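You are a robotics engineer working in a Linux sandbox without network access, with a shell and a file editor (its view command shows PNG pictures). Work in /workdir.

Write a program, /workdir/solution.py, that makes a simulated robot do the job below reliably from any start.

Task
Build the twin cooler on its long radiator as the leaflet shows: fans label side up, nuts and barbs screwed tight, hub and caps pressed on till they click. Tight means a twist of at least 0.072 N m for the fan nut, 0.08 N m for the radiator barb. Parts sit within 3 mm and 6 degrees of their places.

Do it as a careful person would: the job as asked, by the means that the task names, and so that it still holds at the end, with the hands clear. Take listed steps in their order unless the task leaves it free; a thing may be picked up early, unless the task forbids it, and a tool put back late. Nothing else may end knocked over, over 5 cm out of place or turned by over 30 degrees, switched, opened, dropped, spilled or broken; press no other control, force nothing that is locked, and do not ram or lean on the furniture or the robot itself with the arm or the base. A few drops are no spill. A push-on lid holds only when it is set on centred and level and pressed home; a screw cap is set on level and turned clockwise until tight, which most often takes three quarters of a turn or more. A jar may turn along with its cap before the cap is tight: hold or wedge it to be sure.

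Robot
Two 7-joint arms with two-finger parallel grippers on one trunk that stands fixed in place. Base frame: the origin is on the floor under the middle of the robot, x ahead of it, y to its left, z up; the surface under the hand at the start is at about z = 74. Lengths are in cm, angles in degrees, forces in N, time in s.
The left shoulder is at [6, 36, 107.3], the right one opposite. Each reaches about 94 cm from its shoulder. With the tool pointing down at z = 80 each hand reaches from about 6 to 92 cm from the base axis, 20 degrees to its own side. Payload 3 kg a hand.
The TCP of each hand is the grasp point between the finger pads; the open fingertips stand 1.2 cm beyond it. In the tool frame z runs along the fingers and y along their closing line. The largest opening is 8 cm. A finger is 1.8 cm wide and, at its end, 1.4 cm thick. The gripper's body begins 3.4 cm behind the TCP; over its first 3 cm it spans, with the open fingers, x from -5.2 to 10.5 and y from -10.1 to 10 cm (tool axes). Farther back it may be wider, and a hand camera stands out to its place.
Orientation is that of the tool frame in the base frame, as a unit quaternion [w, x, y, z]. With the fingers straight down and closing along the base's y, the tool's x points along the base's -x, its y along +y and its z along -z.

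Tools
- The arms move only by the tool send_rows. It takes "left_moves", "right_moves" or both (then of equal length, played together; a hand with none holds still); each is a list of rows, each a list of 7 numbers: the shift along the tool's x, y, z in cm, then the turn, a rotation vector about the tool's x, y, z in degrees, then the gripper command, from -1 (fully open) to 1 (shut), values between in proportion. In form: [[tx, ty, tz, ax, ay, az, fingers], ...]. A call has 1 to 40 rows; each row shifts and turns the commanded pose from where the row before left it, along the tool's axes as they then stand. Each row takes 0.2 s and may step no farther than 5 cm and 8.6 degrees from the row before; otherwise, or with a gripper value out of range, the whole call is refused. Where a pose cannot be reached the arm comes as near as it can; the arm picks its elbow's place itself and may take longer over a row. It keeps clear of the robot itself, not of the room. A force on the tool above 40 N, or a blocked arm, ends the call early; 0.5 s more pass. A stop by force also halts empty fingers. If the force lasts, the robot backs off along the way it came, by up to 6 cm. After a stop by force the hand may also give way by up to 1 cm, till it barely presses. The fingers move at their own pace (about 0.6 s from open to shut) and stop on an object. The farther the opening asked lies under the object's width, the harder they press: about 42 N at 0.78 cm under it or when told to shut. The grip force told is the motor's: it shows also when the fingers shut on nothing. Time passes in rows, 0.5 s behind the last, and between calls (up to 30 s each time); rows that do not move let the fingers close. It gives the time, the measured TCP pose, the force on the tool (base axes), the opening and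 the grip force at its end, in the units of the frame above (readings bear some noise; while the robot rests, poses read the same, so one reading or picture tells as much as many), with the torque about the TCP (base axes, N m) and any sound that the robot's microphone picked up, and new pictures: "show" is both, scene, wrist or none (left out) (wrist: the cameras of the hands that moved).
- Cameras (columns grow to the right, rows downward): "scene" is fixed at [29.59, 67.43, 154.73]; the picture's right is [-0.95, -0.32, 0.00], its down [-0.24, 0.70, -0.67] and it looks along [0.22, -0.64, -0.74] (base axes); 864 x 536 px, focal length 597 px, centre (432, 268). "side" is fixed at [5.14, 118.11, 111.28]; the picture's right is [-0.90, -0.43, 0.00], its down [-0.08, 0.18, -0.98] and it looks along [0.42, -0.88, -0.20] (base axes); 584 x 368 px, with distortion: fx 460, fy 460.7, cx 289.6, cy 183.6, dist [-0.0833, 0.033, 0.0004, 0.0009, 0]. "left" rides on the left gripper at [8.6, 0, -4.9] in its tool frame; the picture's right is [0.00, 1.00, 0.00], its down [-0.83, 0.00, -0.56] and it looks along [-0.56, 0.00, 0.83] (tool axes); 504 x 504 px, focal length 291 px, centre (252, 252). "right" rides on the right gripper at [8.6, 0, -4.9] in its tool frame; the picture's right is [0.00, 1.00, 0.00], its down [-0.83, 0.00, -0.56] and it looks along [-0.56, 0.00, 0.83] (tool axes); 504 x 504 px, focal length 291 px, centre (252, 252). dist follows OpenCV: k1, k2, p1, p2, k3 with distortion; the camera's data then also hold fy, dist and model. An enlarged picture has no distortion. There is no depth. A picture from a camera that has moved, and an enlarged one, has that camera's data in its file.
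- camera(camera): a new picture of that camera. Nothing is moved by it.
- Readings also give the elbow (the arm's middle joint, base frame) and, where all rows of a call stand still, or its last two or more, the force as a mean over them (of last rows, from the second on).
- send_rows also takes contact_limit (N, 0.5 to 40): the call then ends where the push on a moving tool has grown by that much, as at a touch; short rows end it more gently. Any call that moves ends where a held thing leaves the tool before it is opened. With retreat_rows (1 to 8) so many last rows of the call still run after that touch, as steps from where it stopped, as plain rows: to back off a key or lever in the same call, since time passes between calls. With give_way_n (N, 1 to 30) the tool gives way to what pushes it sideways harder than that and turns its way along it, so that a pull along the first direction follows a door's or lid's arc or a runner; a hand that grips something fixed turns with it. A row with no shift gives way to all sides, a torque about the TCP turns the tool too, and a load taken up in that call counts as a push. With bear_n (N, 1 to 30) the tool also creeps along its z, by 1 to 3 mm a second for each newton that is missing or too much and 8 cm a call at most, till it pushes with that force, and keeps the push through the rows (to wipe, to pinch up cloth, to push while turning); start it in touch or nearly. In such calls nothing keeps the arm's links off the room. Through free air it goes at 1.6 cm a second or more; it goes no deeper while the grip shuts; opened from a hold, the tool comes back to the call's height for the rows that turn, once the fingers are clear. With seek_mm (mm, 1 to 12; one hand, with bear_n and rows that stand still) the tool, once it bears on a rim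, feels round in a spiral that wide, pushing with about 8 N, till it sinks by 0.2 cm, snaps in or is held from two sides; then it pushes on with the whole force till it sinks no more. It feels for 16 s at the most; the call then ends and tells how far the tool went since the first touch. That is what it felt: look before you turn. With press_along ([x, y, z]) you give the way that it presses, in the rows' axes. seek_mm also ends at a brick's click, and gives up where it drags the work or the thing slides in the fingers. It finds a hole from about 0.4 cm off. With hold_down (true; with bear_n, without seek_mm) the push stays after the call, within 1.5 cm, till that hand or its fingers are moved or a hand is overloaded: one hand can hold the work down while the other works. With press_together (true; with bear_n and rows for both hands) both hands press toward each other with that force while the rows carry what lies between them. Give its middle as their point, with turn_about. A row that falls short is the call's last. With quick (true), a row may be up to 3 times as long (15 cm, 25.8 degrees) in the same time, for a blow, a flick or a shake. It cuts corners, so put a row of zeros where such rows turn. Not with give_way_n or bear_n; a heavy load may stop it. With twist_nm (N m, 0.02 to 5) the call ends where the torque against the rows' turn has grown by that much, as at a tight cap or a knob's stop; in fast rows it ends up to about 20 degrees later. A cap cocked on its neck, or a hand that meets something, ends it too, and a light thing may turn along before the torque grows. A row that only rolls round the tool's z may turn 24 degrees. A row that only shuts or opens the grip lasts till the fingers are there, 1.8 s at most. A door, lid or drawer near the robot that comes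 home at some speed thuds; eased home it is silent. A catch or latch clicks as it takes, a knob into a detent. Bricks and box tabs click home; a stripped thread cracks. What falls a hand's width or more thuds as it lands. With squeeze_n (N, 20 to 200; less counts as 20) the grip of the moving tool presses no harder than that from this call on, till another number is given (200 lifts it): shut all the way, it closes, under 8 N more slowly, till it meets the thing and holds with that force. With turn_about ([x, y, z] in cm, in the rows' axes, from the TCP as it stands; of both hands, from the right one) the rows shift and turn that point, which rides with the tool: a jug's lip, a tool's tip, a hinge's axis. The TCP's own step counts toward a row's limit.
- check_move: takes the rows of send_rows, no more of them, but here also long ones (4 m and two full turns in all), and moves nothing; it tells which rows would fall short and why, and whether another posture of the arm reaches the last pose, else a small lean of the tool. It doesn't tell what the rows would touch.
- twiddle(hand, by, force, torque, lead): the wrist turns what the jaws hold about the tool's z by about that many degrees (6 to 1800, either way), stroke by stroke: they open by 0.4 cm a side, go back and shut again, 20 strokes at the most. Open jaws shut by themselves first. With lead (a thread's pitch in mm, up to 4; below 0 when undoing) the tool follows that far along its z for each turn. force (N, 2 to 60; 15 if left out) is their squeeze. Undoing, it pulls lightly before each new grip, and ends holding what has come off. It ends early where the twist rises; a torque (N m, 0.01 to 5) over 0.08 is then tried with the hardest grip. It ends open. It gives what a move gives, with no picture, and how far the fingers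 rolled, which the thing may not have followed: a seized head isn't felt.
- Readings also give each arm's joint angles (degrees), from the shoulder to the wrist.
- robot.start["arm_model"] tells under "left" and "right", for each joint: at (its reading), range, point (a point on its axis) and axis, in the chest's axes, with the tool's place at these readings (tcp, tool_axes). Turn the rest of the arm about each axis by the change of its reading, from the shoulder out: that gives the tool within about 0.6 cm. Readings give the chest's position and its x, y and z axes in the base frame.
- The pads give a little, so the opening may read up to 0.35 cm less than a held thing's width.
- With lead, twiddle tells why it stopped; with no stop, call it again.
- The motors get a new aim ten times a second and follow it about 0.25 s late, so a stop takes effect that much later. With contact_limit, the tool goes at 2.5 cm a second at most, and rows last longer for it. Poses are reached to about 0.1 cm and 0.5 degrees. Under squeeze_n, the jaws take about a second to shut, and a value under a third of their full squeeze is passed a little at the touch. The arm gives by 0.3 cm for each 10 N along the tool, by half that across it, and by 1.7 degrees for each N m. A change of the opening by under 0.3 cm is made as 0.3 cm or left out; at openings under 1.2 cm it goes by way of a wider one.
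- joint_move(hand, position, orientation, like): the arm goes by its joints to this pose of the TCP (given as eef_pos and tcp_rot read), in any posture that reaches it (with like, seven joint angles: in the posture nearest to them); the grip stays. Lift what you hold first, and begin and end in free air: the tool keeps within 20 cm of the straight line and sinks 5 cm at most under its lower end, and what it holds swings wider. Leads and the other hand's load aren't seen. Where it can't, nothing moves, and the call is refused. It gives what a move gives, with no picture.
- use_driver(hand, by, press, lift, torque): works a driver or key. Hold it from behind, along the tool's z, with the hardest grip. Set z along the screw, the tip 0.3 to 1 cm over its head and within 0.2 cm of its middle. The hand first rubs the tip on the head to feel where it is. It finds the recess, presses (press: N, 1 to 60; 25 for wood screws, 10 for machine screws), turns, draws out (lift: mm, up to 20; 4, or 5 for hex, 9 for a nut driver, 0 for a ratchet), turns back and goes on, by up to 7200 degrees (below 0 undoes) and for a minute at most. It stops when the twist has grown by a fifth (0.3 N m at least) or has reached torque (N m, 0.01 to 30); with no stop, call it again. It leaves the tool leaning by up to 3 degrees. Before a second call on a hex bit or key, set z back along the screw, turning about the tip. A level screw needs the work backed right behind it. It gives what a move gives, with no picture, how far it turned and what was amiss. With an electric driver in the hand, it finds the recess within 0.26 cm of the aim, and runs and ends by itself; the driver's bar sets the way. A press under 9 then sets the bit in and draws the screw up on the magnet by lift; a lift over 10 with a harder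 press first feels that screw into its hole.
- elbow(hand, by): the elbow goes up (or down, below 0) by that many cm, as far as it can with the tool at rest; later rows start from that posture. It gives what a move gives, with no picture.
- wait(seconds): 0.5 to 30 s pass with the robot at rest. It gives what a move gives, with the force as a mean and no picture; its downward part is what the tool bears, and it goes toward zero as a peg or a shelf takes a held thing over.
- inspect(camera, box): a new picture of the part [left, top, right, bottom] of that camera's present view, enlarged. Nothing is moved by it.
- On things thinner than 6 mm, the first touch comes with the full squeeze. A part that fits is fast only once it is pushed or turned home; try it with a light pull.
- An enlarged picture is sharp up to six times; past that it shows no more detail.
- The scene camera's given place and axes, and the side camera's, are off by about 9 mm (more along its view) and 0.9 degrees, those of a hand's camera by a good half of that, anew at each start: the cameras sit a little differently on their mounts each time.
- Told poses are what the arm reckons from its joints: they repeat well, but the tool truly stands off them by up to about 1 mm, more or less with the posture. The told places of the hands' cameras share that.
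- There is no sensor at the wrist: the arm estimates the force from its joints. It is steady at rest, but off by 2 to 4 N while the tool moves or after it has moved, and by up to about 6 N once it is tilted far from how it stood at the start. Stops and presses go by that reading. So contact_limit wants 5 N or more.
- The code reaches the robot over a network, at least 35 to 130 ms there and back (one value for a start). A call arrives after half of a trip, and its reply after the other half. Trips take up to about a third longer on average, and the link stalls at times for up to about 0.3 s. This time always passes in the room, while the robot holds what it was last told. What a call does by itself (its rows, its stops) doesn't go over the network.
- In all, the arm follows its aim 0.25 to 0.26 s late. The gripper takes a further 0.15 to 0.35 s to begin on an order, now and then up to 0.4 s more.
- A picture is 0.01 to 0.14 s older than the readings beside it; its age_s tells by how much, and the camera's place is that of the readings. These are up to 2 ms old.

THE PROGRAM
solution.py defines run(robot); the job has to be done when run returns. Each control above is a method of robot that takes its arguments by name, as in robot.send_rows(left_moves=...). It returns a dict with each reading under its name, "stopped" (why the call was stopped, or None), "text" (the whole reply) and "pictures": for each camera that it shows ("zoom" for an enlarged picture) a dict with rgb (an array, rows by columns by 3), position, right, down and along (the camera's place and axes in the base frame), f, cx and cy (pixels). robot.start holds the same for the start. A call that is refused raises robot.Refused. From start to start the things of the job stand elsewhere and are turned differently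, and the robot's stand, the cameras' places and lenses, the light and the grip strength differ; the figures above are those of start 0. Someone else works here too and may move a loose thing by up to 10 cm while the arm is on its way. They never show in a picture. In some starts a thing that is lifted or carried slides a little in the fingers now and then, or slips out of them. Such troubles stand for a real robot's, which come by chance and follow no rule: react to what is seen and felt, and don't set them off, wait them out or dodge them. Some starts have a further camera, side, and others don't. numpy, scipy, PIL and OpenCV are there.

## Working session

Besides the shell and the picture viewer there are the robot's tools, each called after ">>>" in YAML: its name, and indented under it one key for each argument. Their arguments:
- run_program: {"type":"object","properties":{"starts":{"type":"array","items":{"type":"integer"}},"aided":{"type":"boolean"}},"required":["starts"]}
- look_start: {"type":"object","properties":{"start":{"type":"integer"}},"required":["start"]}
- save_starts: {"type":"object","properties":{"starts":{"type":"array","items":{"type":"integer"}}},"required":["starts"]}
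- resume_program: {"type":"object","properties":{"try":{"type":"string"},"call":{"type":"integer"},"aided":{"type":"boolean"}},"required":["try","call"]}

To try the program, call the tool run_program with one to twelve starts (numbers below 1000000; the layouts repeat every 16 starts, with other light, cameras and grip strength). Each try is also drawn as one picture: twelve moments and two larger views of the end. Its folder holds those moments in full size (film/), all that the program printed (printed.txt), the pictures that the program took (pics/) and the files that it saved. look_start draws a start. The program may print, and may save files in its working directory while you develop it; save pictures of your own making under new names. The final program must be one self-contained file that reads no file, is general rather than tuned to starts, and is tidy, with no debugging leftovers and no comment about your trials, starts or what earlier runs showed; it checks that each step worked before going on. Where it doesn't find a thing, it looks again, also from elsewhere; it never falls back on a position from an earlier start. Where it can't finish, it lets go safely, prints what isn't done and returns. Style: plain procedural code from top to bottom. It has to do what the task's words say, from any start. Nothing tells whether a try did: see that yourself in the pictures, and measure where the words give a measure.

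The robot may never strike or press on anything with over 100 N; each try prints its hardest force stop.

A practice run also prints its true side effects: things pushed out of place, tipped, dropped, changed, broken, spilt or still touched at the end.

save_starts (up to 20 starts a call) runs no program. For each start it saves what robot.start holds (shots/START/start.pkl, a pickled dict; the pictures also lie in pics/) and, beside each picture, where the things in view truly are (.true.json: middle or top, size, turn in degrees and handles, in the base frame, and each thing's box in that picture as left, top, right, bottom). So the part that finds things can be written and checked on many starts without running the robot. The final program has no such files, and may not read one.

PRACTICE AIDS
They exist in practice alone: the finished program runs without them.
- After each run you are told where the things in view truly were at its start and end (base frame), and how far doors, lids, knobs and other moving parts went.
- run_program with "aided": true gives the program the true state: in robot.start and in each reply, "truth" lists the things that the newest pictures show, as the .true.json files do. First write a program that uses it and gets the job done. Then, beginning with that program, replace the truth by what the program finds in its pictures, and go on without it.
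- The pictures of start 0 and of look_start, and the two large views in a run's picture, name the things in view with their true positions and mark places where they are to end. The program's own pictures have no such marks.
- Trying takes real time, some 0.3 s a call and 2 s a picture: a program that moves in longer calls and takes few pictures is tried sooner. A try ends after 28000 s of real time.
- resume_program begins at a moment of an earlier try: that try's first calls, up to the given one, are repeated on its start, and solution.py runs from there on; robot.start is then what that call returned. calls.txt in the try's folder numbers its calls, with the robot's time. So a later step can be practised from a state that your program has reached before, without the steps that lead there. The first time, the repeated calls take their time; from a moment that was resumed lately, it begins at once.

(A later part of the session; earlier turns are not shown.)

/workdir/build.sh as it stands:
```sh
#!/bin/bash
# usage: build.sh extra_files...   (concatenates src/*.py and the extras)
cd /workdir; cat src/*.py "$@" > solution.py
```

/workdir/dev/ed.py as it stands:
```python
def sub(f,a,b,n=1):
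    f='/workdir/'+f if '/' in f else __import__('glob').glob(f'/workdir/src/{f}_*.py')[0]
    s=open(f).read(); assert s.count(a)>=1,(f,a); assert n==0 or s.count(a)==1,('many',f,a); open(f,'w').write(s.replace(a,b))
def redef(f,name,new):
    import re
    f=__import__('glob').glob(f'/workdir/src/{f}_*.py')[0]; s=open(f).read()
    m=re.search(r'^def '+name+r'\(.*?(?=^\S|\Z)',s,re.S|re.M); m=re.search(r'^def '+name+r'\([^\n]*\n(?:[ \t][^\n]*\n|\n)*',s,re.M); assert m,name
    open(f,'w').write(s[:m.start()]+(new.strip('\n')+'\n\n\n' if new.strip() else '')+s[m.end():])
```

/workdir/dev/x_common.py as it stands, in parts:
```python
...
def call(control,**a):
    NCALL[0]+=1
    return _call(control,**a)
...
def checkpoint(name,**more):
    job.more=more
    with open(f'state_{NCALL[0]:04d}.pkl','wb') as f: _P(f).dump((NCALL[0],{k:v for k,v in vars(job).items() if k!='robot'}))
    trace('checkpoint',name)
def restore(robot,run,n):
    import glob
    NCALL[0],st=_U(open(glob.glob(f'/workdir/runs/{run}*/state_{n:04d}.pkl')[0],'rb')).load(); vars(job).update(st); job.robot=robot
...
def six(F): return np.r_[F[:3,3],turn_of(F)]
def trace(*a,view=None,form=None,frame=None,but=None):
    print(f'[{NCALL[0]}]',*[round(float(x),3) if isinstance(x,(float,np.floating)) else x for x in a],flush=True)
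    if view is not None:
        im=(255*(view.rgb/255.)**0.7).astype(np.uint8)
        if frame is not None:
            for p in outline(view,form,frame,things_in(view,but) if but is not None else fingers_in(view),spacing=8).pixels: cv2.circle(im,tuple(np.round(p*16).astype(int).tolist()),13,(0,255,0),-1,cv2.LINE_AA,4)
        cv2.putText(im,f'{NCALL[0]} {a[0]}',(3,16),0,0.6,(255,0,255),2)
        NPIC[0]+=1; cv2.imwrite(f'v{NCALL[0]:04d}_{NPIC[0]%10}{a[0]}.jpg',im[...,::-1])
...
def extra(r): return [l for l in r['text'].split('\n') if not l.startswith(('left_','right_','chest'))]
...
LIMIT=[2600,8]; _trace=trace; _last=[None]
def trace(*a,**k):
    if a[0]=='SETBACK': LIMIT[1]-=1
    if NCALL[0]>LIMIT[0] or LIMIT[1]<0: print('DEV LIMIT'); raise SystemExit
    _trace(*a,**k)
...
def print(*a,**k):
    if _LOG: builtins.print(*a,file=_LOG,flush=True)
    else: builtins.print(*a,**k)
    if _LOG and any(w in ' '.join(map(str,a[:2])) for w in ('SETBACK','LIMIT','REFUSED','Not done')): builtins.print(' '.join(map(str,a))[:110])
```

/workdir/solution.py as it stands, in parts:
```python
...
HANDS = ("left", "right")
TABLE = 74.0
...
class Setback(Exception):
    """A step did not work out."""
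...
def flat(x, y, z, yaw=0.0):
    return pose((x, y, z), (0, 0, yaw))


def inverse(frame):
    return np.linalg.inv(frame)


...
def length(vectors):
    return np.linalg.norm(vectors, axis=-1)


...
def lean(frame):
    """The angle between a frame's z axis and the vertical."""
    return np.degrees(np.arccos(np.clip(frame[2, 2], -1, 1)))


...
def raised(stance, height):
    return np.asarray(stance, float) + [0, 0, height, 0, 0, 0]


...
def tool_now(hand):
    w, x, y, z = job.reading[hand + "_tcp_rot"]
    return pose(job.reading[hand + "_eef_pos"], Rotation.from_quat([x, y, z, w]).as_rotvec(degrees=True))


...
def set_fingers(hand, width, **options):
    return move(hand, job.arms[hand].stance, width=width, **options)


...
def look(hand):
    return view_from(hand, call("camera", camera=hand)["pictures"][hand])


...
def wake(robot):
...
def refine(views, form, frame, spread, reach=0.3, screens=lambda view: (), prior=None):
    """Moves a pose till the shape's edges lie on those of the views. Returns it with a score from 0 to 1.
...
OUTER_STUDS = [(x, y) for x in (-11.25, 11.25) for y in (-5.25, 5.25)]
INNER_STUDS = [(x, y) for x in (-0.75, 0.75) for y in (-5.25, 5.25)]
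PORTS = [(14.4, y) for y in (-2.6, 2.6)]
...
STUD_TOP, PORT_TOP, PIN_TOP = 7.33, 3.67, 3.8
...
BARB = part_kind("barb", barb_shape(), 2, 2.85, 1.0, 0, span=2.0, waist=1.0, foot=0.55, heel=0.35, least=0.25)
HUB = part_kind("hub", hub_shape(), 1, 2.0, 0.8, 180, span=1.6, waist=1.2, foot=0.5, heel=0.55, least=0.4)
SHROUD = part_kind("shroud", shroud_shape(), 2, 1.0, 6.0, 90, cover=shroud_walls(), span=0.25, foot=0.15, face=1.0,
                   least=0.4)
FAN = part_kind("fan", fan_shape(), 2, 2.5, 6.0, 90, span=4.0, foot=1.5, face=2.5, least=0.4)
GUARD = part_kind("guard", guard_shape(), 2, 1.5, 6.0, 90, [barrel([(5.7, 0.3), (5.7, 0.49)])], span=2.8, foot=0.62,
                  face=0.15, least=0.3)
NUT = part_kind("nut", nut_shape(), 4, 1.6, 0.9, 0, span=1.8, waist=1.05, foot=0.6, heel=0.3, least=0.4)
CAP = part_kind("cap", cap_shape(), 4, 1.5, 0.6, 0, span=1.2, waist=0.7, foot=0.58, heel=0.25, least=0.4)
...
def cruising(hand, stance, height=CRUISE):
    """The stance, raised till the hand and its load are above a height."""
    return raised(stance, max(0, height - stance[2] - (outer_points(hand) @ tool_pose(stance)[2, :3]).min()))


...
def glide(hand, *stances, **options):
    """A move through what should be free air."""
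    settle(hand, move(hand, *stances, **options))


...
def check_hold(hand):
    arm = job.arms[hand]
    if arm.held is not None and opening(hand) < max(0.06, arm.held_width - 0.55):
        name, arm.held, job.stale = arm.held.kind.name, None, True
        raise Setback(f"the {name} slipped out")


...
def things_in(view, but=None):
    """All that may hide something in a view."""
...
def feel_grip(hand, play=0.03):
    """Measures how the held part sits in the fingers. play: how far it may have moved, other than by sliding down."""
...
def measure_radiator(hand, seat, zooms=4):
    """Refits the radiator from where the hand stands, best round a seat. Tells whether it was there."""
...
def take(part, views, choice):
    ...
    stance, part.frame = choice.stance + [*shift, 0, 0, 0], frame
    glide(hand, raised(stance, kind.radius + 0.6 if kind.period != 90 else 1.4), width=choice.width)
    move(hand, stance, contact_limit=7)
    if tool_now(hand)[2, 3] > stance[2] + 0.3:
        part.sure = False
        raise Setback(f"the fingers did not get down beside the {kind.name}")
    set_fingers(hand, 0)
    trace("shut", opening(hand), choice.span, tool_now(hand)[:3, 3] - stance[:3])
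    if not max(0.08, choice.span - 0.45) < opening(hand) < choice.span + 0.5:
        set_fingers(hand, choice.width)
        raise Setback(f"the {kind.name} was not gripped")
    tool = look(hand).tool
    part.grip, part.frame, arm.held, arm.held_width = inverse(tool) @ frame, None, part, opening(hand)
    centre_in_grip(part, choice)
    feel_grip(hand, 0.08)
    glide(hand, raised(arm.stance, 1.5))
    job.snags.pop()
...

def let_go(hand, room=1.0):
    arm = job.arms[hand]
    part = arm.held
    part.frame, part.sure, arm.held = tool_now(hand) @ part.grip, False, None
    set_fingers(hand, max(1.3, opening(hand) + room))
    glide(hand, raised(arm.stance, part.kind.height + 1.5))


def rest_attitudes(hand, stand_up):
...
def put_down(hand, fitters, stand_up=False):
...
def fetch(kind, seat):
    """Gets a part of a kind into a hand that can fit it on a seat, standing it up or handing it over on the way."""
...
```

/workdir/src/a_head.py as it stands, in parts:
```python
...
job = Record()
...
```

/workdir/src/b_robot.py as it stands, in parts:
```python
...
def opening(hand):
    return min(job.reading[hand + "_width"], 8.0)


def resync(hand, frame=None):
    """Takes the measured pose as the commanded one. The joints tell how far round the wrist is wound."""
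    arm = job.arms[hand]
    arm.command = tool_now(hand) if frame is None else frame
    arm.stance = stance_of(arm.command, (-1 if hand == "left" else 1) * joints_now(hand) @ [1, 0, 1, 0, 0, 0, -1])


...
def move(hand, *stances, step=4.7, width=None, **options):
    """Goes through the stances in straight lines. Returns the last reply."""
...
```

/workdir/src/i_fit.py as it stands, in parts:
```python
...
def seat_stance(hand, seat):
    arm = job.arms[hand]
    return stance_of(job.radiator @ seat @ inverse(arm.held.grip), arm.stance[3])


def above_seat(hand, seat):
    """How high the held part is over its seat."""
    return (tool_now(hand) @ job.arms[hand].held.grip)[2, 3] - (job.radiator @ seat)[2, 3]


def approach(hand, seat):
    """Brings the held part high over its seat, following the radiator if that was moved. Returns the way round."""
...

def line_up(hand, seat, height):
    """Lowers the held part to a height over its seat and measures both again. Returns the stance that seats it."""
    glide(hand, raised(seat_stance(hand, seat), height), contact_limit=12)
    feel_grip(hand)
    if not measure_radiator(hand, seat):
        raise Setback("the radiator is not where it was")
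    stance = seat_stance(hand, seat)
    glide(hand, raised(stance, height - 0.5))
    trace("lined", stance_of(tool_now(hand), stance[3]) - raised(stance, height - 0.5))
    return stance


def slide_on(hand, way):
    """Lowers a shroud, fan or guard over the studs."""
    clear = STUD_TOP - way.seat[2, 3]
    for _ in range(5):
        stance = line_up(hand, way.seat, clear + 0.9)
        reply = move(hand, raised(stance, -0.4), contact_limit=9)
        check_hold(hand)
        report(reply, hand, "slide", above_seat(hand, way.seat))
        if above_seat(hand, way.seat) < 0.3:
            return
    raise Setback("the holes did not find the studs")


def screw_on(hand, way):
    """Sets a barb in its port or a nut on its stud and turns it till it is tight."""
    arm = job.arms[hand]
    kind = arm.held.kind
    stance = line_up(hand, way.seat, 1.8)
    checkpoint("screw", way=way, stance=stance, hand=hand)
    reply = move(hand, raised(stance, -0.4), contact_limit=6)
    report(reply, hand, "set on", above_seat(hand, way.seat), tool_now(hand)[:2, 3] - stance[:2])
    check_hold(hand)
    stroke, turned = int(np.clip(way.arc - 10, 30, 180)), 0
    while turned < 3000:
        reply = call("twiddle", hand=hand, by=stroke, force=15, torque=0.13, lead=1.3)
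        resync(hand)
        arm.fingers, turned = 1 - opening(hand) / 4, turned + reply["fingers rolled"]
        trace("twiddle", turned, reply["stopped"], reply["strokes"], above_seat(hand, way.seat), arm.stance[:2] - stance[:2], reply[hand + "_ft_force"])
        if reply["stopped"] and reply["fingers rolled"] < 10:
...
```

```bash
cd /workdir; python3 - <<'EOF'
import re
for l in open('runs/020_start8/log.txt'):
    m=re.findall(r"'fan nut', 'centre': (\[[^\]]*\]), 'yaw': ([-\d.]+), 'tilt': (\d+), 'foot_top_z': (\[[^\]]*\])([^}]*)",l)
    r=re.findall(r"'long radiator', 'centre': (\[[^\]]*\]), 'yaw': ([-\d.]+)",l)
    if m: print(l[:14],[x for x in m if ' 81.' in x[0]],r)
EOF
tail -22 runs/020_start8/calls.txt | tr '\n' ';'
```

```text
set on 0.39063 [('[49.2, -6.6, 81.9]', '-125.0', '0', '[81.1, 82.7]', '')] [('[54.5, -18.4, 77.7]', '-90.0')]
130.0 None 2 0 [('[49.2, -6.6, 81.9]', '107.0', '0', '[81.1, 82.7]', '')] [('[54.5, -18.4, 77.7]', '-90.0')]
260.0 None 2 0 [('[49.3, -6.6, 81.9]', '-27.0', '0', '[81.1, 82.7]', '')] [('[54.5, -18.5, 77.7]', '-90.0')]
1560.0 None 2  [('[49.2, -6.7, 81.6]', '63.0', '0', '[80.8, 82.4]', '')] [('[54.5, -18.5, 77.7]', '-90.0')]
1690.0 None 2  [('[49.2, -6.7, 81.6]', '-71.0', '0', '[80.8, 82.4]', '')] [('[54.5, -18.5, 77.7]', '-90.0')]
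1820.0 None 2  [('[49.2, -6.7, 81.5]', '154.0', '0', '[80.7, 82.3]', '')] [('[54.5, -18.5, 77.7]', '-90.0')]
1950.0 None 2  [('[49.2, -6.7, 81.5]', '18.0', '0', '[80.7, 82.3]', '')] [('[54.5, -18.5, 77.7]', '-90.0')]
2080.0 None 2  [('[49.2, -6.7, 81.5]', '-116.0', '0', '[80.7, 82.3]', '')] [('[54.5, -18.5, 77.7]', '-90.0')]
2118.0 the twi [('[49.1, -6.7, 81.5]', '-161.0', '0', '[80.7, 82.3]', '')] [('[54.5, -18.5, 77.7]', '-90.0')]
2120.0 the twi [('[49.2, -6.7, 81.5]', '-173.0', '0', '[80.7, 82.3]', '')] [('[54.5, -18.5, 77.7]', '-90.0')]
2122.0 the twi [('[49.2, -6.7, 81.5]', '-174.0', '0', '[80.7, 82.3]', '')] [('[54.5, -18.5, 77.7]', '-90.0')]
2124.0 the twi [('[49.2, -6.7, 81.5]', '-175.0', '0', '[80.7, 82.3]', '')] [('[54.5, -18.5, 77.7]', '-90.0')]
2126.0 the twi [('[49.2, -6.7, 81.5]', '-176.0', '0', '[80.7, 82.3]', '')] [('[54.5, -18.5, 77.7]', '-90.0')]
296 420.3 s send_rows;297 428.4 s twiddle;298 428.4 s camera;299 432.4 s send_rows;300 440.9 s twiddle;301 440.9 s camera;302 445.0 s send_rows;303 458.8 s twiddle;304 458.8 s camera;305 459.6 s send_rows;306 471.6 s twiddle;307 471.6 s camera;308 472.4 s send_rows;309 484.7 s twiddle;310 484.7 s camera;311 485.5 s send_rows;312 497.5 s twiddle;313 497.5 s camera;314 498.3 s send_rows;315 510.3 s twiddle;316 510.4 s camera;317 511.4 s send_rows;
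```

```bash
cd /workdir; cat > dev/e2.py <<'EOF'
def run(robot):
    restore(robot,'019_start8',261); job.reading=robot.start
    way,stance,hand=job.more['way'],job.more['stance'],job.more['hand']
    arm=job.arms[hand]; job.reading=call('wait',seconds=0.5); resync(hand); arm.fingers=1-opening(hand)/4
    def tr():
        t=call('camera',camera='scene')['truth']; items=t if isinstance(t,list) else t.get('things',t)
        return [(x['centre'],x['yaw']) for x in items if x['name']=='long radiator' or x['name']=='fan nut' and x['centre'][2]>80]
    centred=np.r_[(job.radiator@way.seat)[:2,3],stance[2:4],0,0]
    move(hand,centred)
    for tq in (0.03,0.03,0.05,0.05,0.075,0.075,0.1,0.1,0.12,0.12,0.15,0.15,0.2,0.2,0.3,0.3,0.5):
        reply = call("twiddle", hand=hand, by=130, force=25, torque=tq, lead=0.7)
        resync(hand); arm.fingers=1-opening(hand)/4
        print(tq,reply['fingers rolled'],(reply['stopped'] or '')[:50],reply['strokes'],round(arm.stance[3]-centred[3],1),[l for l in extra(reply) if 'heard' in l],tr())
        move(hand,centred)
EOF
./build.sh dev/x_common.py dev/e2.py
```

```text
(no output)
```

>>> resume_program:
  try: "020_start8"
  call: 301
  aided: true

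```text
start 8: the program ran to its end; ended at 691 s after 53 calls; force stops 0; side effects: none; picture: runs/021_start8/film.png
truly, at the start (base frame, cm): long radiator middle [54.5, -18.5, 77.7], turned -90.0 degrees; fan shroud middle [37.9, -10.0, 74.5], turned 74.0 degrees; radiator fan middle [58.1, 5.2, 75.2], turned 88.0 degrees; finger guard middle [37.4, 7.3, 74.7], turned -97.0 degrees; fan shroud middle [39.1, -26.6, 74.5], turned -96.0 degrees; radiator fan middle [57.8, -42.8, 75.2], turned -21.0 degrees; finger guard middle [41.3, -43.0, 74.7], turned -94.0 degrees; radiator barb middle [31.8, -59.0, 75.0], turned -29.0 degrees; radiator barb middle [52.9, -61.3, 75.0], turned 154.0 degrees; fan hub middle [63.8, 21.6, 75.0], turned 90.0 degrees; fan nut middle [70.8, 13.9, 74.8], turned -19.0 degrees; fan nut middle [52.9, 16.9, 75.2], turned -152.0 degrees; fan nut middle [33.9, 15.9, 74.8], turned -80.0 degrees; fan nut middle [55.5, 24.0, 74.8], turned -50.0 degrees; stud cap middle [51.9, -51.6, 74.6], turned 39.0 degrees; stud cap middle [43.0, -62.7, 74.6], turned -46.0 degrees
truly, at the end (base frame, cm): long radiator middle [54.5, -18.5, 77.7], turned -90.0 degrees; fan shroud middle [54.4, -11.9, 77.5], turned 91.0 degrees; radiator fan middle [54.4, -11.9, 79.2], turned -180.0 degrees; finger guard middle [54.4, -11.9, 81.2], turned 90.0 degrees; fan shroud middle [39.1, -26.6, 74.5], turned -96.0 degrees; radiator fan middle [57.8, -42.8, 75.2], turned -21.0 degrees; finger guard middle [41.3, -43.0, 74.7], turned -94.0 degrees; radiator barb middle [52.9, -61.3, 75.0], turned 154.0 degrees; fan hub middle [63.8, 21.6, 75.0], turned 90.0 degrees; fan nut middle [70.8, 13.9, 74.8], turned -19.0 degrees; fan nut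 middle [49.2, -6.7, 81.5], turned 172.0 degrees; fan nut middle [33.9, 15.9, 74.8], turned -80.0 degrees; fan nut middle [55.5, 24.0, 74.8], turned -50.0 degrees; leaflet middle [81.2, -30.0, 87.3], turned -90.0 degrees
```

```bash
cd /workdir; cut -c1-220 runs/021_start8/log.txt
```

```text
0.03 2.0 the twist at the wrist rose to the torque asked fo 2 -0.9 [] [([54.5, -18.5, 77.7], -90.0), ([49.2, -6.7, 81.5], -122.0)]
0.03 0.0 the twist at the wrist rose to the torque asked fo 2 -0.5 [] [([54.5, -18.5, 77.7], -90.0), ([49.2, -6.7, 81.5], -124.0)]
0.05 9.0 the twist at the wrist rose to the torque asked fo 2 -11.1 [] [([54.5, -18.5, 77.7], -90.0), ([49.2, -6.7, 81.5], -135.0)]
0.05 2.0 the twist at the wrist rose to the torque asked fo 2 -12.8 [] [([54.5, -18.5, 77.7], -90.0), ([49.1, -6.7, 81.5], -137.0)]
0.075 2.0 the twist at the wrist rose to the torque asked fo 2 -16.1 [] [([54.5, -18.5, 77.7], -90.0), ([49.2, -6.7, 81.5], -140.0)]
0.075 2.0 the twist at the wrist rose to the torque asked fo 2 -11.5 [] [([54.5, -18.5, 77.7], -90.0), ([49.2, -6.7, 81.5], -135.0)]
0.1 18.0 the twist at the wrist rose to the torque asked fo 2 -23.5 [] [([54.5, -18.5, 77.7], -90.0), ([49.2, -6.7, 81.5], -147.0)]
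0.1 2.0 the twist at the wrist rose to the torque asked fo 2 -2.7 [] [([54.5, -18.5, 77.7], -90.0), ([49.2, -6.7, 81.5], -149.0)]
0.12 2.0 the twist at the wrist rose to the torque asked fo 2 -2.7 [] [([54.5, -18.5, 77.7], -90.0), ([49.2, -6.7, 81.5], -161.0)]
0.12 2.0 the twist at the wrist rose to the torque asked fo 2 -2.7 [] [([54.5, -18.5, 77.7], -90.0), ([49.2, -6.7, 81.5], -170.0)]
0.15 1.0 the twist at the wrist rose to the torque asked fo 2 -3.6 [] [([54.5, -18.5, 77.7], -90.0), ([49.2, -6.7, 81.5], -171.0)]
0.15 1.0 the twist at the wrist rose to the torque asked fo 2 -5.3 [] [([54.5, -18.5, 77.7], -90.0), ([49.2, -6.7, 81.5], -173.0)]
0.2 2.0 the twist at the wrist rose to the torque asked fo 2 -9.1 [] [([54.5, -18.5, 77.7], -90.0), ([49.2, -6.7, 81.5], -177.0)]
0.2 11.0 the twist at the wrist rose to the torque asked fo 2 -12.7 [] [([54.5, -18.5, 77.7], -90.0), ([49.2, -6.7, 81.5], 180.0)]
0.3 130.0  3 -128.8 [] [([54.5, -18.5, 77.7], -90.0), ([49.2, -6.7, 81.5], 176.0)]
0.3 130.0  3 -128.7 [] [([54.5, -18.5, 77.7], -90.0), ([49.1, -6.7, 81.5], 174.0)]
0.5 130.0  2 -130.0 [] [([54.5, -18.5, 77.7], -90.0), ([49.2, -6.7, 81.5], 172.0)]
```

```bash
cd /workdir; cat > /tmp/p.py <<'EOF'
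exec(open('/workdir/dev/ed.py').read())
s=open('src/i_fit.py').read()
s=s[:s.index('def line_up')]
s+='''def line_up(hand, seat, height):
    """Lowers the held part to a height over its seat and measures both again. Returns the stance that seats it."""
    glide(hand, raised(seat_stance(hand, seat), height), contact_limit=12)
    feel_grip(hand)
    if not measure_radiator(hand, seat):
        raise Setback("the radiator is not where it was")
    stance = seat_stance(hand, seat)
    glide(hand, raised(stance, height - 0.5))
    return stance


def set_on(hand, seat, height, force, entry):
    """Lowers the held part from a height till it bears less than entry over its seat.

    Returns the stance that seats it, and the reply."""
    for _ in range(5):
        stance = line_up(hand, seat, height)
        reply = move(hand, raised(stance, -0.4), contact_limit=force)
        check_hold(hand)
        trace("set on", job.arms[hand].held.kind.name, above_seat(hand, seat), clicked(reply), reply[hand + "_ft_force"])
        if above_seat(hand, seat) < entry:
            return stance, reply
    raise Setback(f"the {job.arms[hand].held.kind.name} did not go on")


def clicked(reply):
    return any(line.startswith("heard") and ("snap" in line or "click" in line) for line in reply["text"].splitlines())


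def slide_on(hand, way):
    """Lowers a shroud, fan or guard over the studs. Tells whether it then lies flat in its place."""
    part = job.arms[hand].held
    set_on(hand, way.seat, STUD_TOP - way.seat[2, 3] + 0.9, 9, 0.3)
    let_go(hand)
    measure_radiator(hand, way.seat, 2)
    view, place = look(hand), job.radiator @ way.seat
    frame, score = refine([view], part.kind.form, place, [0.1, 0.1, 0.3, 2, 2, 1], 0.25, lambda view: things_in(view, part))
    miss = inverse(place) @ frame
    trace("fitted", part.kind.name, score, six(miss), view=view, form=part.kind.form, frame=frame)
    return score > 0.7 * part.kind.least and length(miss[:3, 3]) < 0.4 and lean(miss) < 2


def screw_on(hand, way):
    """Sets a barb in its port or a nut on its stud and turns it. Tells whether it got tight."""
    arm = job.arms[hand]
    pitch, turns = THREADS[arm.held.kind.name]
    stance, _ = set_on(hand, way.seat, 1.8, 6, 0.58)
    centred = np.r_[(job.radiator @ way.seat)[:2, 3], stance[2:4], 0, 0]
    stroke, turned, stops = int(np.clip(way.arc - 10, 30, 150)), 0.0, 0
    for _ in range(round(720 * turns / stroke) + 8):
        torque = 0.13 if turned < turns + 1.5 else 0.1
        reply = call("twiddle", hand=hand, by=stroke, force=25, torque=torque, lead=10 * pitch)
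        resync(hand)
        arm.fingers = 1 - opening(hand) / 4
        turned += reply["fingers rolled"] / 360
        stops = stops + 1 if "torque asked for" in (reply["stopped"] or "") else 0
        trace("twiddle", turned, reply["stopped"], reply["strokes"], arm.stance - centred, opening(hand))
        if opening(hand) < 1.0 or (stops > 1 and reply["fingers rolled"] < 25):
            break
        move(hand, raised(centred, pitch * max(0, turns - turned)), contact_limit=15)
    let_go(hand)
    return stops > 1 and turned > 0.6 * turns


def press_on(hand, way):
    """Presses the hub on its pins or a cap on its stud. Tells whether it clicked home."""
    stance, reply = set_on(hand, way.seat, 1.8, 6, 0.5)
    click = clicked(reply)
    for force in (24, 32, 32):
        if click and above_seat(hand, way.seat) < 0.15:
            break
        reply = move(hand, raised(stance, -1.2), contact_limit=force, step=0.2)
        click = click or clicked(reply)
        feel_grip(hand)
        trace("pressed", click, above_seat(hand, way.seat), reply[hand + "_ft_force"])
    home = above_seat(hand, way.seat) < (0.35 if click else 0.12)
    let_go(hand)
    return home


def fit(kind, seat, skill):
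    hand = fetch(kind, seat)
    part = job.arms[hand].held
    way = approach(hand, seat)
    trace("way", hand, way.stance, way.arc)
    if not skill(hand, way):
        raise Setback(f"the {kind.name} is not fast in its place")
    part.seat = way.seat


# ---------------------------------------------------------------- the job

THREADS = {"barb": (0.13, 3.0), "nut": (0.07, 6.0)}
STEPS = ((BARB, screw_on, [flat(*at, 3.22) for at in PORTS]),
         (HUB, press_on, [flat(-13.5, 0, 3.0)]),
         (SHROUD, slide_on, [flat(x, 0, 3.0) for x in (-6, 6)]),
         (FAN, slide_on, [flat(x, 0, 4.0) for x in (-6, 6)]),
         (GUARD, slide_on, [flat(x, 0, 6.5) for x in (-6, 6)]),
         (NUT, screw_on, [flat(*at, 6.65) for at in OUTER_STUDS]),
         (CAP, press_on, [flat(*at, 6.65) for at in INNER_STUDS]))


def filled(kind, seat):
    return any(part.kind is kind and part.seat is not None and length((part.seat - seat)[:3, 3]) < 0.1 for part in job.parts)


def attempt(action, *arguments):
    """Does something. Tells whether it went through, and prints why not."""
    try:
        action(*arguments)
    except (Setback, job.robot.Refused) as setback:
        trace("SETBACK", setback)
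        return False
    return True


def free_hand(hand):
    """Lifts a hand out of whatever it is among, and sets down what it holds."""
    arm = job.arms[hand]
    if not arm.parked:
        move(hand, cruising(hand, arm.stance), contact_limit=15)
    attempt(check_hold, hand)
    if arm.held is not None:
        put_down(hand, [])


def lower_and_let_go(hand):
    """Sets the held part down on whatever is under it."""
    stance = job.arms[hand].stance
    move(hand, raised(stance, TABLE - stance[2]), contact_limit=6)
    let_go(hand)


def build():
    """Fits all parts in the leaflet's order, with some tries for each. Ends at the first one that cannot be fitted."""
    for kind, skill, seats in STEPS:
        for seat in seats:
            for _ in range(8):
                checkpoint("fit")
                if attempt(fit, kind, seat, skill):
                    break
                for hand in HANDS:
                    any(attempt(free_hand, hand) for _ in range(3))
                    if job.arms[hand].held is not None:
                        return
            else:
                return


def run(robot):
    wake(robot)
    build()
    for hand in HANDS:
        if job.arms[hand].held is not None:
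            attempt(lower_and_let_go, hand)
    for hand in sorted(HANDS, key=lambda hand: job.arms[hand].parked):
        attempt(park, hand)
    for kind, _, seats in STEPS:
        missing = sum(not filled(kind, seat) for seat in seats)
        if missing:
            print(f"Not done: {missing} of {len(seats)} of the {kind.name}s not fitted.")
'''
open('src/i_fit.py','w').write(s)
redef('h','let_go','''
def let_go(hand, room=1.0):
    arm = job.arms[hand]
    part = arm.held
    part.frame, part.sure, arm.held = tool_now(hand) @ part.grip, False, None
    set_fingers(hand, max(1.3, arm.held_width + room))
    move(hand, raised(arm.stance, part.kind.height + 1.5))
''')
sub('h','''    if not max(0.08, choice.span - 0.45) < opening(hand) < choice.span + 0.5:''','''    narrowest = min(choice.span, kind.span) if choice.use in ("shift", "pry") else choice.span
    if not max(0.08, narrowest - 0.45) < opening(hand) < choice.span + 0.5:''')
EOF
python3 /tmp/p.py; cat > dev/e1.py <<'EOF'
LIMIT[:]=[2300,10]
EOF
./build.sh dev/x_common.py dev/e1.py; python3 -c "
import ast;ast.parse(open('solution.py').read())"; python3 -m pyflakes solution.py 2>&1 | head; free -m
```

```text
python3.13: No module named pyflakes
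               total        used        free      shared  buff/cache   available
Mem:            3984         288        3770          13          99        3696
Swap:              0           0           0
```

>>> run_program:
  starts: [17,18,19,20,22,23]

```text
start 17: the program ran to its end; ended at 1065 s after 737 calls; force stops 0; side effects: none; picture: runs/022_start17/film.png
truly, at the start (base frame, cm): long radiator middle [65.4, -13.6, 77.7], turned -91.0 degrees; fan shroud middle [45.1, -7.0, 74.5], turned 93.0 degrees; radiator fan middle [66.2, 12.1, 75.2], turned -90.0 degrees; finger guard middle [50.0, 9.3, 74.7], turned -91.0 degrees; fan shroud middle [50.7, -21.5, 74.5], turned -83.0 degrees; radiator fan middle [64.9, -38.7, 75.2], turned -94.0 degrees; finger guard middle [49.8, -36.8, 74.7], turned -95.0 degrees; radiator barb middle [63.2, -58.0, 75.0], turned -82.0 degrees; radiator barb middle [54.0, -58.2, 75.0], turned -35.0 degrees; fan hub middle [88.1, 19.2, 74.8], turned 16.0 degrees; fan nut middle [65.0, 29.5, 74.8], turned -113.0 degrees; fan nut middle [41.3, 18.9, 74.8], turned -179.0 degrees; fan nut middle [47.7, 28.4, 74.8], turned -170.0 degrees; fan nut middle [75.3, 14.2, 74.8], turned 104.0 degrees; stud cap middle [39.9, -30.6, 74.6], turned 180.0 degrees; stud cap middle [54.8, -53.2, 74.6], turned 169.0 degrees
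truly, at the end (base frame, cm): long radiator middle [65.5, -13.4, 77.7], turned -91.0 degrees; fan shroud middle [54.2, -8.4, 76.3], turned 62.0 degrees; radiator fan middle [66.2, 12.1, 75.2], turned -90.0 degrees; finger guard middle [50.0, 9.3, 74.7], turned -91.0 degrees; fan shroud middle [65.6, -6.8, 78.1], turned 89.0 degrees; radiator fan middle [64.9, -38.7, 75.2], turned -94.0 degrees; finger guard middle [49.8, -36.8, 74.7], turned -95.0 degrees; radiator barb middle [62.6, -27.1, 78.7], turned -36.0 degrees; radiator barb middle [67.8, -27.2, 78.7], turned -134.0 degrees; fan hub middle [65.8, 0.7, 78.0], turned 89.0 degrees; fan nut middle [65.0, 29.5, 74.8], turned -113.0 degrees; fan nut middle [41.3, 18.9, 74.8], turned -179.0 degrees; fan nut middle [47.7, 28.4, 74.8], turned -170.0 degrees; fan nut middle [75.3, 14.2, 74.8], turned 104.0 degrees; stud cap middle [39.9, -30.6, 74.6], turned 180.0 degrees; stud cap middle [54.8, -53.2, 74.6], turned 169.0 degrees
[77] SETBACK the barb slipped out
[443] SETBACK the shroud slipped out
[547] SETBACK the shroud is not fast in its place
[548] SETBACK the shroud's place is out of reach
[586] SETBACK the shroud is not where it was
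[623] SETBACK the shroud is not where it was
[660] SETBACK the shroud is not where it was
[697] SETBACK the shroud is not where it was
[734] SETBACK the shroud is not where it was
Not done: 2 of 2 of the shrouds not fitted.
Not done: 2 of 2 of the fans not fitted.
Not done: 2 of 2 of the guards not fitted.
Not done: 4 of 4 of the nuts not fitted.
Not done: 4 of 4 of the caps not fitted.

start 18: the program ran to its end; ended at 711 s after 488 calls; force stops 0; side effects: none; picture: runs/022_start18/film.png
truly, at the start (base frame, cm): long radiator middle [49.5, -3.5, 77.7], turned -90.0 degrees; fan shroud middle [33.5, 2.7, 74.5], turned -119.0 degrees; radiator fan middle [52.1, 20.9, 75.2], turned 25.0 degrees; finger guard middle [34.7, 22.2, 74.7], turned -92.0 degrees; fan shroud middle [34.2, -23.7, 74.5], turned -90.0 degrees; radiator fan middle [67.7, -41.2, 75.2], turned 175.0 degrees; finger guard middle [49.0, -26.7, 74.7], turned -180.0 degrees; radiator barb middle [39.8, -34.8, 75.0], turned 170.0 degrees; radiator barb middle [53.9, -49.4, 75.0], turned -168.0 degrees; fan hub middle [50.1, 32.8, 75.2], turned -30.0 degrees; fan nut middle [43.6, 33.9, 75.2], turned 150.0 degrees; fan nut middle [28.9, 35.5, 74.8], turned 46.0 degrees; fan nut middle [63.0, 28.7, 74.8], turned 133.0 degrees; fan nut middle [68.3, 21.3, 74.8], turned -163.0 degrees; stud cap middle [34.7, -35.4, 74.6], turned 68.0 degrees; stud cap middle [60.0, -29.6, 74.6], turned -177.0 degrees
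truly, at the end (base frame, cm): long radiator middle [49.6, -3.5, 77.7], turned -90.0 degrees; fan shroud middle [33.5, 2.7, 74.5], turned -119.0 degrees; radiator fan middle [52.1, 20.9, 75.2], turned 25.0 degrees; finger guard middle [34.7, 22.2, 74.7], turned -92.0 degrees; fan shroud middle [34.2, -23.7, 74.5], turned -90.0 degrees; radiator fan middle [67.7, -41.2, 75.2], turned 175.0 degrees; finger guard middle [49.0, -26.7, 74.7], turned -180.0 degrees; radiator barb middle [47.1, -17.3, 78.7], turned -42.0 degrees; radiator barb middle [52.3, -17.2, 78.7], turned -79.0 degrees; fan hub middle [50.1, 32.8, 75.2], turned -30.0 degrees; fan nut middle [43.6, 33.9, 75.2], turned 150.0 degrees; fan nut middle [28.9, 35.5, 74.8], turned 46.0 degrees; fan nut middle [63.0, 28.7, 74.8], turned 133.0 degrees; fan nut middle [68.3, 21.3, 74.8], turned -163.0 degrees; stud cap middle [34.7, -35.4, 74.6], turned 68.0 degrees; stud cap middle [60.0, -29.6, 74.6], turned -177.0 degrees
[245] SETBACK no loose hub was found
[281] SETBACK no loose hub was found
[315] SETBACK no loose hub was found
[349] SETBACK no loose hub was found
[383] SETBACK no loose hub was found
[417] SETBACK no loose hub was found
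[451] SETBACK no loose hub was found
[485] SETBACK no loose hub was found
Not done: 1 of 1 of the hubs not fitted.
Not done: 2 of 2 of the shrouds not fitted.
Not done: 2 of 2 of the fans not fitted.
Not done: 2 of 2 of the guards not fitted.
Not done: 4 of 4 of the nuts not fitted.
Not done: 4 of 4 of the caps not fitted.

start 19: the program ran to its end; ended at 642 s after 467 calls; force stops 0; side effects: none; picture: runs/022_start19/film.png
truly, at the start (base frame, cm): long radiator middle [54.4, -2.8, 77.7], turned -97.0 degrees; fan shroud middle [37.5, 3.2, 74.5], turned -93.0 degrees; radiator fan middle [55.2, 22.0, 75.2], turned -95.0 degrees; finger guard middle [36.5, 21.4, 74.7], turned -63.0 degrees; fan shroud middle [36.9, -11.1, 74.5], turned -87.0 degrees; radiator fan middle [56.4, -26.8, 75.2], turned -179.0 degrees; finger guard middle [37.1, -28.0, 74.7], turned 32.0 degrees; radiator barb middle [55.7, -47.4, 75.0], turned 6.0 degrees; radiator barb middle [68.3, -43.4, 75.0], turned 85.0 degrees; fan hub middle [47.9, 39.0, 74.8], turned 99.0 degrees; fan nut middle [70.6, 18.5, 74.8], turned -6.0 degrees; fan nut middle [70.1, 25.6, 74.8], turned -179.0 degrees; fan nut middle [59.0, 32.9, 75.2], turned -83.0 degrees; fan nut middle [55.2, 39.4, 74.8], turned -138.0 degrees; stud cap middle [39.6, -39.4, 75.0], turned 12.0 degrees; stud cap middle [39.6, -46.7, 74.6], turned 33.0 degrees
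truly, at the end (base frame, cm): long radiator middle [54.4, -2.8, 77.7], turned -97.0 degrees; fan shroud middle [37.5, 3.2, 74.5], turned -93.0 degrees; radiator fan middle [55.2, 22.0, 75.2], turned -95.0 degrees; finger guard middle [36.5, 21.4, 74.7], turned -63.0 degrees; fan shroud middle [36.9, -11.1, 74.5], turned -87.0 degrees; radiator fan middle [56.4, -26.8, 75.2], turned -179.0 degrees; finger guard middle [37.1, -28.0, 74.7], turned 32.0 degrees; radiator barb middle [62.0, -45.9, 75.0], turned -171.0 degrees; radiator barb middle [55.6, -46.1, 75.0], turned 170.0 degrees; fan hub middle [47.9, 39.0, 74.8], turned 99.0 degrees; fan nut middle [70.6, 18.5, 74.8], turned -6.0 degrees; fan nut middle [70.1, 25.6, 74.8], turned -179.0 degrees; fan nut middle [59.0, 32.9, 75.2], turned -83.0 degrees; fan nut middle [55.2, 39.4, 74.8], turned -138.0 degrees; stud cap middle [39.6, -39.4, 75.0], turned 12.0 degrees; stud cap middle [39.6, -46.7, 74.6], turned 33.0 degrees
[285] SETBACK the barb could not be got ready
[398] SETBACK the barb slipped out
[458] SETBACK there is no free way for the right hand
[459] SETBACK there is no free way for the right hand
[460] SETBACK there is no free way for the right hand
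[461] SETBACK there is no free way for the right hand
[462] SETBACK there is no free way for the right hand
[463] SETBACK there is no free way for the right hand
Not done: 2 of 2 of the barbs not fitted.
Not done: 1 of 1 of the hubs not fitted.
Not done: 2 of 2 of the shrouds not fitted.
Not done: 2 of 2 of the fans not fitted.
Not done: 2 of 2 of the guards not fitted.
Not done: 4 of 4 of the nuts not fitted.
Not done: 4 of 4 of the caps not fitted.

start 20: the program ran to its end; ended at 423 s after 252 calls; force stops 0; side effects: none; picture: runs/022_start20/film.png
truly, at the start (base frame, cm): long radiator middle [64.9, -8.5, 77.7], turned -90.0 degrees; fan shroud middle [49.4, -2.0, 74.5], turned -82.0 degrees; radiator fan middle [63.9, 17.8, 75.2], turned -84.0 degrees; finger guard middle [47.7, 15.0, 74.7], turned -3.0 degrees; fan shroud middle [51.2, -16.7, 74.5], turned -90.0 degrees; radiator fan middle [72.3, -33.7, 75.2], turned -178.0 degrees; finger guard middle [56.6, -33.2, 74.7], turned -81.0 degrees; radiator barb middle [88.4, -42.6, 75.0], turned 132.0 degrees; radiator barb middle [82.1, -41.1, 75.0], turned 162.0 degrees; fan hub middle [67.7, 33.1, 74.8], turned -85.0 degrees; fan nut middle [58.4, 32.8, 74.8], turned 14.0 degrees; fan nut middle [53.0, 23.8, 74.8], turned 9.0 degrees; fan nut middle [75.7, 29.0, 74.8], turned -1.0 degrees; fan nut middle [75.9, 8.2, 74.8], turned -151.0 degrees; stud cap middle [65.9, -49.4, 74.6], turned -65.0 degrees; stud cap middle [75.3, -17.8, 74.6], turned 109.0 degrees
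truly, at the end (base frame, cm): long radiator middle [64.9, -8.5, 77.7], turned -90.0 degrees; fan shroud middle [49.4, -2.0, 74.5], turned -82.0 degrees; radiator fan middle [63.9, 17.8, 75.2], turned -84.0 degrees; finger guard middle [47.7, 15.0, 74.7], turned -3.0 degrees; fan shroud middle [51.2, -16.7, 74.5], turned -90.0 degrees; radiator fan middle [72.3, -33.7, 75.2], turned -178.0 degrees; finger guard middle [56.6, -33.2, 74.7], turned -81.0 degrees; radiator barb middle [62.4, -22.3, 78.7], turned 42.0 degrees; radiator barb middle [78.7, -57.5, 75.0], turned -72.0 degrees; fan hub middle [67.7, 33.1, 74.8], turned -85.0 degrees; fan nut middle [58.4, 32.8, 74.8], turned 14.0 degrees; fan nut middle [53.0, 23.8, 74.8], turned 9.0 degrees; fan nut middle [75.7, 29.0, 74.8], turned -1.0 degrees; fan nut middle [75.9, 8.2, 74.8], turned -151.0 degrees; stud cap middle [65.9, -49.4, 74.6], turned -65.0 degrees; stud cap middle [75.3, -17.8, 74.6], turned 109.0 degrees
[179] SETBACK the barb is not where it was
[218] SETBACK there is no free way for the right hand
[223] SETBACK there is no free way for the right hand
[228] SETBACK there is no free way for the right hand
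[233] SETBACK there is no free way for the right hand
[238] SETBACK there is no free way for the right hand
[243] SETBACK there is no free way for the right hand
[248] SETBACK there is no free way for the right hand
Not done: 1 of 2 of the barbs not fitted.
Not done: 1 of 1 of the hubs not fitted.
Not done: 2 of 2 of the shrouds not fitted.
Not done: 2 of 2 of the fans not fitted.
Not done: 2 of 2 of the guards not fitted.
Not done: 4 of 4 of the nuts not fitted.
Not done: 4 of 4 of the caps not fitted.

start 22: the program ran to its end; ended at 2606 s after 1469 calls; force stops 1, the hardest at 40 N; side effects: none; picture: runs/022_start22/film.png
truly, at the start (base frame, cm): long radiator middle [52.0, -4.5, 77.7], turned -90.0 degrees; fan shroud middle [37.2, 4.0, 74.5], turned -93.0 degrees; radiator fan middle [51.3, 19.5, 75.2], turned -90.0 degrees; finger guard middle [32.0, 19.2, 74.7], turned -3.0 degrees; fan shroud middle [33.5, -12.6, 74.5], turned -131.0 degrees; radiator fan middle [48.1, -29.0, 75.2], turned -89.0 degrees; finger guard middle [32.3, -29.5, 74.7], turned -180.0 degrees; radiator barb middle [68.7, -36.2, 75.0], turned -11.0 degrees; radiator barb middle [62.4, -26.8, 75.0], turned 117.0 degrees; fan hub middle [62.2, 14.1, 74.8], turned -171.0 degrees; fan nut middle [29.3, 35.9, 74.8], turned -99.0 degrees; fan nut middle [33.9, 29.6, 74.8], turned 174.0 degrees; fan nut middle [44.3, 42.7, 74.8], turned -57.0 degrees; fan nut middle [51.3, 38.9, 74.8], turned 59.0 degrees; stud cap middle [59.3, -48.4, 74.6], turned 81.0 degrees; stud cap middle [37.0, -48.0, 74.6], turned 13.0 degrees
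truly, at the end (base frame, cm): long radiator middle [52.0, -4.4, 77.7], turned -90.0 degrees; fan shroud middle [52.0, 2.2, 77.5], turned -90.0 degrees; radiator fan middle [51.9, 2.2, 79.2], turned 0.0 degrees; finger guard middle [52.0, 2.1, 81.2], turned 0.0 degrees; fan shroud middle [52.0, -9.8, 77.5], turned -90.0 degrees; radiator fan middle [52.0, -9.8, 79.2], turned -90.0 degrees; finger guard middle [52.0, -9.7, 81.2], turned -180.0 degrees; radiator barb middle [54.7, -18.2, 78.7], turned 46.0 degrees; radiator barb middle [49.5, -18.2, 78.7], turned 31.0 degrees; fan hub middle [51.9, 9.7, 78.0], turned 90.0 degrees; fan nut middle [57.3, -15.0, 81.5], turned 4.0 degrees; fan nut middle [46.8, -15.1, 81.5], turned -21.0 degrees; fan nut middle [57.1, 7.5, 81.5], turned -155.0 degrees; fan nut middle [46.6, 7.4, 81.5], turned -5.0 degrees; stud cap middle [46.7, -3.1, 81.5], turned 117.0 degrees; stud cap middle [57.2, -4.5, 81.5], turned 141.0 degrees
[309] SETBACK the fingers did not get down beside the hub
[402] SETBACK the hub did not go on
[1383] SETBACK the cap was not gripped

start 23: the program ran to its end; ended at 840 s after 497 calls; force stops 0; side effects: none; picture: runs/022_start23/film.png
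truly, at the start (base frame, cm): long radiator middle [65.6, -20.6, 77.7], turned -90.0 degrees; fan shroud middle [48.3, -11.3, 74.5], turned -92.0 degrees; radiator fan middle [69.7, 3.3, 75.2], turned 171.0 degrees; finger guard middle [47.2, 4.0, 74.7], turned -6.0 degrees; fan shroud middle [47.6, -25.5, 74.5], turned -90.0 degrees; radiator fan middle [88.7, -56.0, 75.2], turned 109.0 degrees; finger guard middle [50.4, -45.1, 74.7], turned -113.0 degrees; radiator barb middle [48.7, -63.7, 75.0], turned -127.0 degrees; radiator barb middle [43.6, -58.9, 75.0], turned 159.0 degrees; fan hub middle [89.2, 15.7, 74.8], turned -172.0 degrees; fan nut middle [57.6, 18.8, 75.2], turned 82.0 degrees; fan nut middle [77.1, 24.2, 74.8], turned 152.0 degrees; fan nut middle [77.4, 13.0, 74.8], turned -121.0 degrees; fan nut middle [50.8, 23.4, 74.8], turned -134.0 degrees; stud cap middle [53.9, -60.1, 74.6], turned -15.0 degrees; stud cap middle [77.2, -31.1, 74.6], turned -159.0 degrees
truly, at the end (base frame, cm): long radiator middle [65.5, -20.6, 77.7], turned -91.0 degrees; fan shroud middle [48.3, -11.3, 74.5], turned -92.0 degrees; radiator fan middle [69.7, 3.3, 75.2], turned 171.0 degrees; finger guard middle [47.2, 4.0, 74.7], turned -6.0 degrees; fan shroud middle [47.6, -25.5, 74.5], turned -90.0 degrees; radiator fan middle [88.7, -56.0, 75.2], turned 109.0 degrees; finger guard middle [50.4, -45.1, 74.7], turned -113.0 degrees; radiator barb middle [62.6, -34.3, 78.7], turned -133.0 degrees; radiator barb middle [67.8, -34.4, 78.7], turned -117.0 degrees; fan hub middle [98.0, 13.1, 74.8], turned -171.0 degrees; fan nut middle [57.6, 18.8, 75.2], turned 82.0 degrees; fan nut middle [77.1, 24.2, 74.8], turned 152.0 degrees; fan nut middle [77.4, 13.0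, 74.8], turned -121.0 degrees; fan nut middle [50.8, 23.4, 74.8], turned -134.0 degrees; stud cap middle [53.9, -60.1, 74.6], turned -15.0 degrees; stud cap middle [77.2, -31.1, 74.6], turned -159.0 degrees
[78] SETBACK the barb slipped out
[271] SETBACK the barb slipped out
[423] SETBACK the hub is not where it was
[464] SETBACK no hub can be gripped
[469] SETBACK no hub can be gripped
[474] SETBACK no hub can be gripped
[479] SETBACK no hub can be gripped
[484] SETBACK no hub can be gripped
[489] SETBACK no hub can be gripped
[494] SETBACK no hub can be gripped
Not done: 1 of 1 of the hubs not fitted.
Not done: 2 of 2 of the shrouds not fitted.
Not done: 2 of 2 of the fans not fitted.
Not done: 2 of 2 of the guards not fitted.
Not done: 4 of 4 of the nuts not fitted.
Not done: 4 of 4 of the caps not fitted.
```

```bash
cd /workdir; tail -3 /tmp/mon.txt; sort -k2 -n /tmp/mon.txt | tail -1; cat > dev/L.sh <<'EOF'
#!/bin/bash
# L.sh run from to [regex]
awk -v a=$2 -v b=$3 '{n=substr($1,2)+0} n>=a&&n<=b' /workdir/runs/$1*/log.txt | grep -E "${4:-.}" | grep -vE "checkpoint${5:+|$5}" | sed -E 's/np\.(float|int)64//g; s/ +/ /g; s/\[ /[/g; s/the twist at the wrist rose to the torque asked for/TQ/; s/([0-9]\.[0-9][0-9])[0-9]+/\1/g' | cut -c1-${W:-150}
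EOF
chmod +x dev/L.sh; dev/L.sh 022_start17 57 80 . cand; echo ...; dev/L.sh 022_start17 420 590 . "cand (fan|guard|nut|cap|barb|hub)"
```

```text
00:12 541 0.02
00:14 543 0.05
00:16 347 0.05
22:54 1591 0.21
[65] ends 0.62 0.33
[65] study barb 0.62 [64.61 -57.76 74.97] 89.99
[65] study barb 0.62 [64.61 -57.76 74.97] 89.99
[65] plan barb ['right'] right ('right', 'shift', (2), (7.94))
[69] hover shift [63.20 -57.95 75.32 -82.03 0. 0. ] 0.63 [0.01 -0.02 0.01 -0.03 0.04 7.35]
[72] shut 2.79 2.85 [-0.02 0.00 -0.00]
[74] grip barb 0.84 [0.04 -0.01 0.01 1.11 -0.53 1.85] 88.92
[77] NOT ARRIVED right [0.06 0.05 0.01 0.02 -0.14 0.09] [-0.3, -1.2, -0.2] ['time: 87.7', 'heard: thud', 'stopped (right hand): the held thing left th
[77] SETBACK the barb slipped out
...
[420] set on hub 0.19 False [0.7, -0.3, 1.9]
[422] grip hub 0.87 [-0.00 -0.00 -0.00 -0.20 0.44 0.03] 0.49
[422] pressed True 0.09 [1.0, 0.8, 3.7]
[428] study shroud 0.75 [45.03 -7.05 73.89] 0.00
[428] plan shroud ['left', 'right'] left ('left', 'fit', 0, (-1.0))
[432] hover fit [50.67 -6.78 75.32 -87.19 -0. 0.00] 0.73 [0.02 -0.02 -0.00 0.08 0.00 -0.01]
[435] shut 0.2 0.25 [-0.02 0.05 0.02]
[440] grip shroud 0.73 [0.00 0.03 0.03 0.06 -0.25 -0.14] 0.18
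[443] posture off [-0.42 -4.88 2. 8.76 -2.05 -3.58 19.92 ] [39.22 55.08 -0. 65.23 0.15 59.48 -141.92 ]
[443] NOT ARRIVED left [-2.40 -0.28 -0.03 0.35 -0.03 -17.97] [2.3, 0.5, 1.9] ['time: 784.2', 'stopped (left hand): the held thing left the tool; the c
[443] SETBACK the shroud slipped out
[479] refind [0.58 0.58 0.46 0.58 0.46 0.58] [-0.03 0.02 0.11 -0.02 0.09 -0.11]
[479] cand shroud [50.8 -21.6] 0.68 0.53 0.00
[479] cand shroud [57.2 -8. ] 0.36 0.26 0.01
[479] cand shroud [45.8 -11. ] 0.24 0.09 0.00
[479] cand shroud [50. -56.6] 0.23 0.12 0.01
[479] cand shroud [60.2 -56.6] 0.23 0.12 0.01
[482] study shroud 0.78 [50.68 -21.54 73.91] 0.00
[482] plan shroud ['left', 'right'] left ('left', 'fit', 0, (-1.0))
[485] hover fit [49.98 -15.94 75.32 7.14 0. -0.00] 0.67 [0.00 0.03 -0.06 -0.05 0.00 0.02]
[488] shut 0.2 0.25 [0.01 0.02 -0.03]
[493] grip shroud 0.72 [-0.00 0.03 0.01 -0. -0.03 -0.29] 0.06
[500] grip shroud 0.76 [-0.03 0.00 0.02 -0.35 -0.07 -0.16] 0.46
[505] radiator 5 0.52 [0.04 -0.12 -0.15 -0.07 -0.01 0.05] 73.84
[505] way left [65.51 -12.58 78.32 -181.11 0.10 0.07] 0
[510] grip shroud 0.66 [-0.00 -0.00 0.05 0.00 0.02 0.07 ] 0.07
[515] radiator 5 0.51 [0.02 0.03 0.02 0.01 -0.06 0.03] 73.86
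[517] set on shroud 0.86 False [1.9, -0.7, 2.8]
[522] grip shroud 0.38 [0.04 -0.00 -0.01 -1.16 -2.28 0.00] 2.78
[527] radiator 5 0.51 [-0.00 0.01 0.02 0.01 -0.00 -0.00] 73.89
[529] set on shroud 0.60 False [0.4, -0.3, 2.4]
[534] grip shroud 0.41 [-0.00 -0.00 0.15 -1.25 0.3 -0.27] 1.36
[539] radiator 5 0.52 [-0.00 -0.00 -0.03 0.05 0.03 -0.02] 73.86
[541] set on shroud 0.25 False [0.5, 0.2, 4.7]
[546] radiator 3 0.42 [0.00 0.04 0.02 0.02 0.03 -0.03] 73.88
[547] fitted shroud 0.57 [0.11 0.00 0.02 3.13 -2.71 0.03]
[547] SETBACK the shroud is not fast in its place
[548] SETBACK the shroud's place is out of reach
[583] refind [0.47 0.47 0.31 0.47 0.31 0.47] [-0.03 0.08 0.10 -0.02 0.02 -0.13]
[583] cand shroud [54.4 -8.6] 0.36 0.31 0.00
[583] cand shroud [50. -56.6] 0.23 0.11 0.01
[583] cand shroud [60.2 -56.6] 0.22 0.12 0.00
[583] cand shroud [45.6 -0.8] 0.19 0.07 0.00
[583] cand shroud [48. 57.8] 0.17 0.42 0.00
[586] study shroud 0.27 [54.28 -7.96 74.35] 3.60
[586] SETBACK the shroud is not where it was
```

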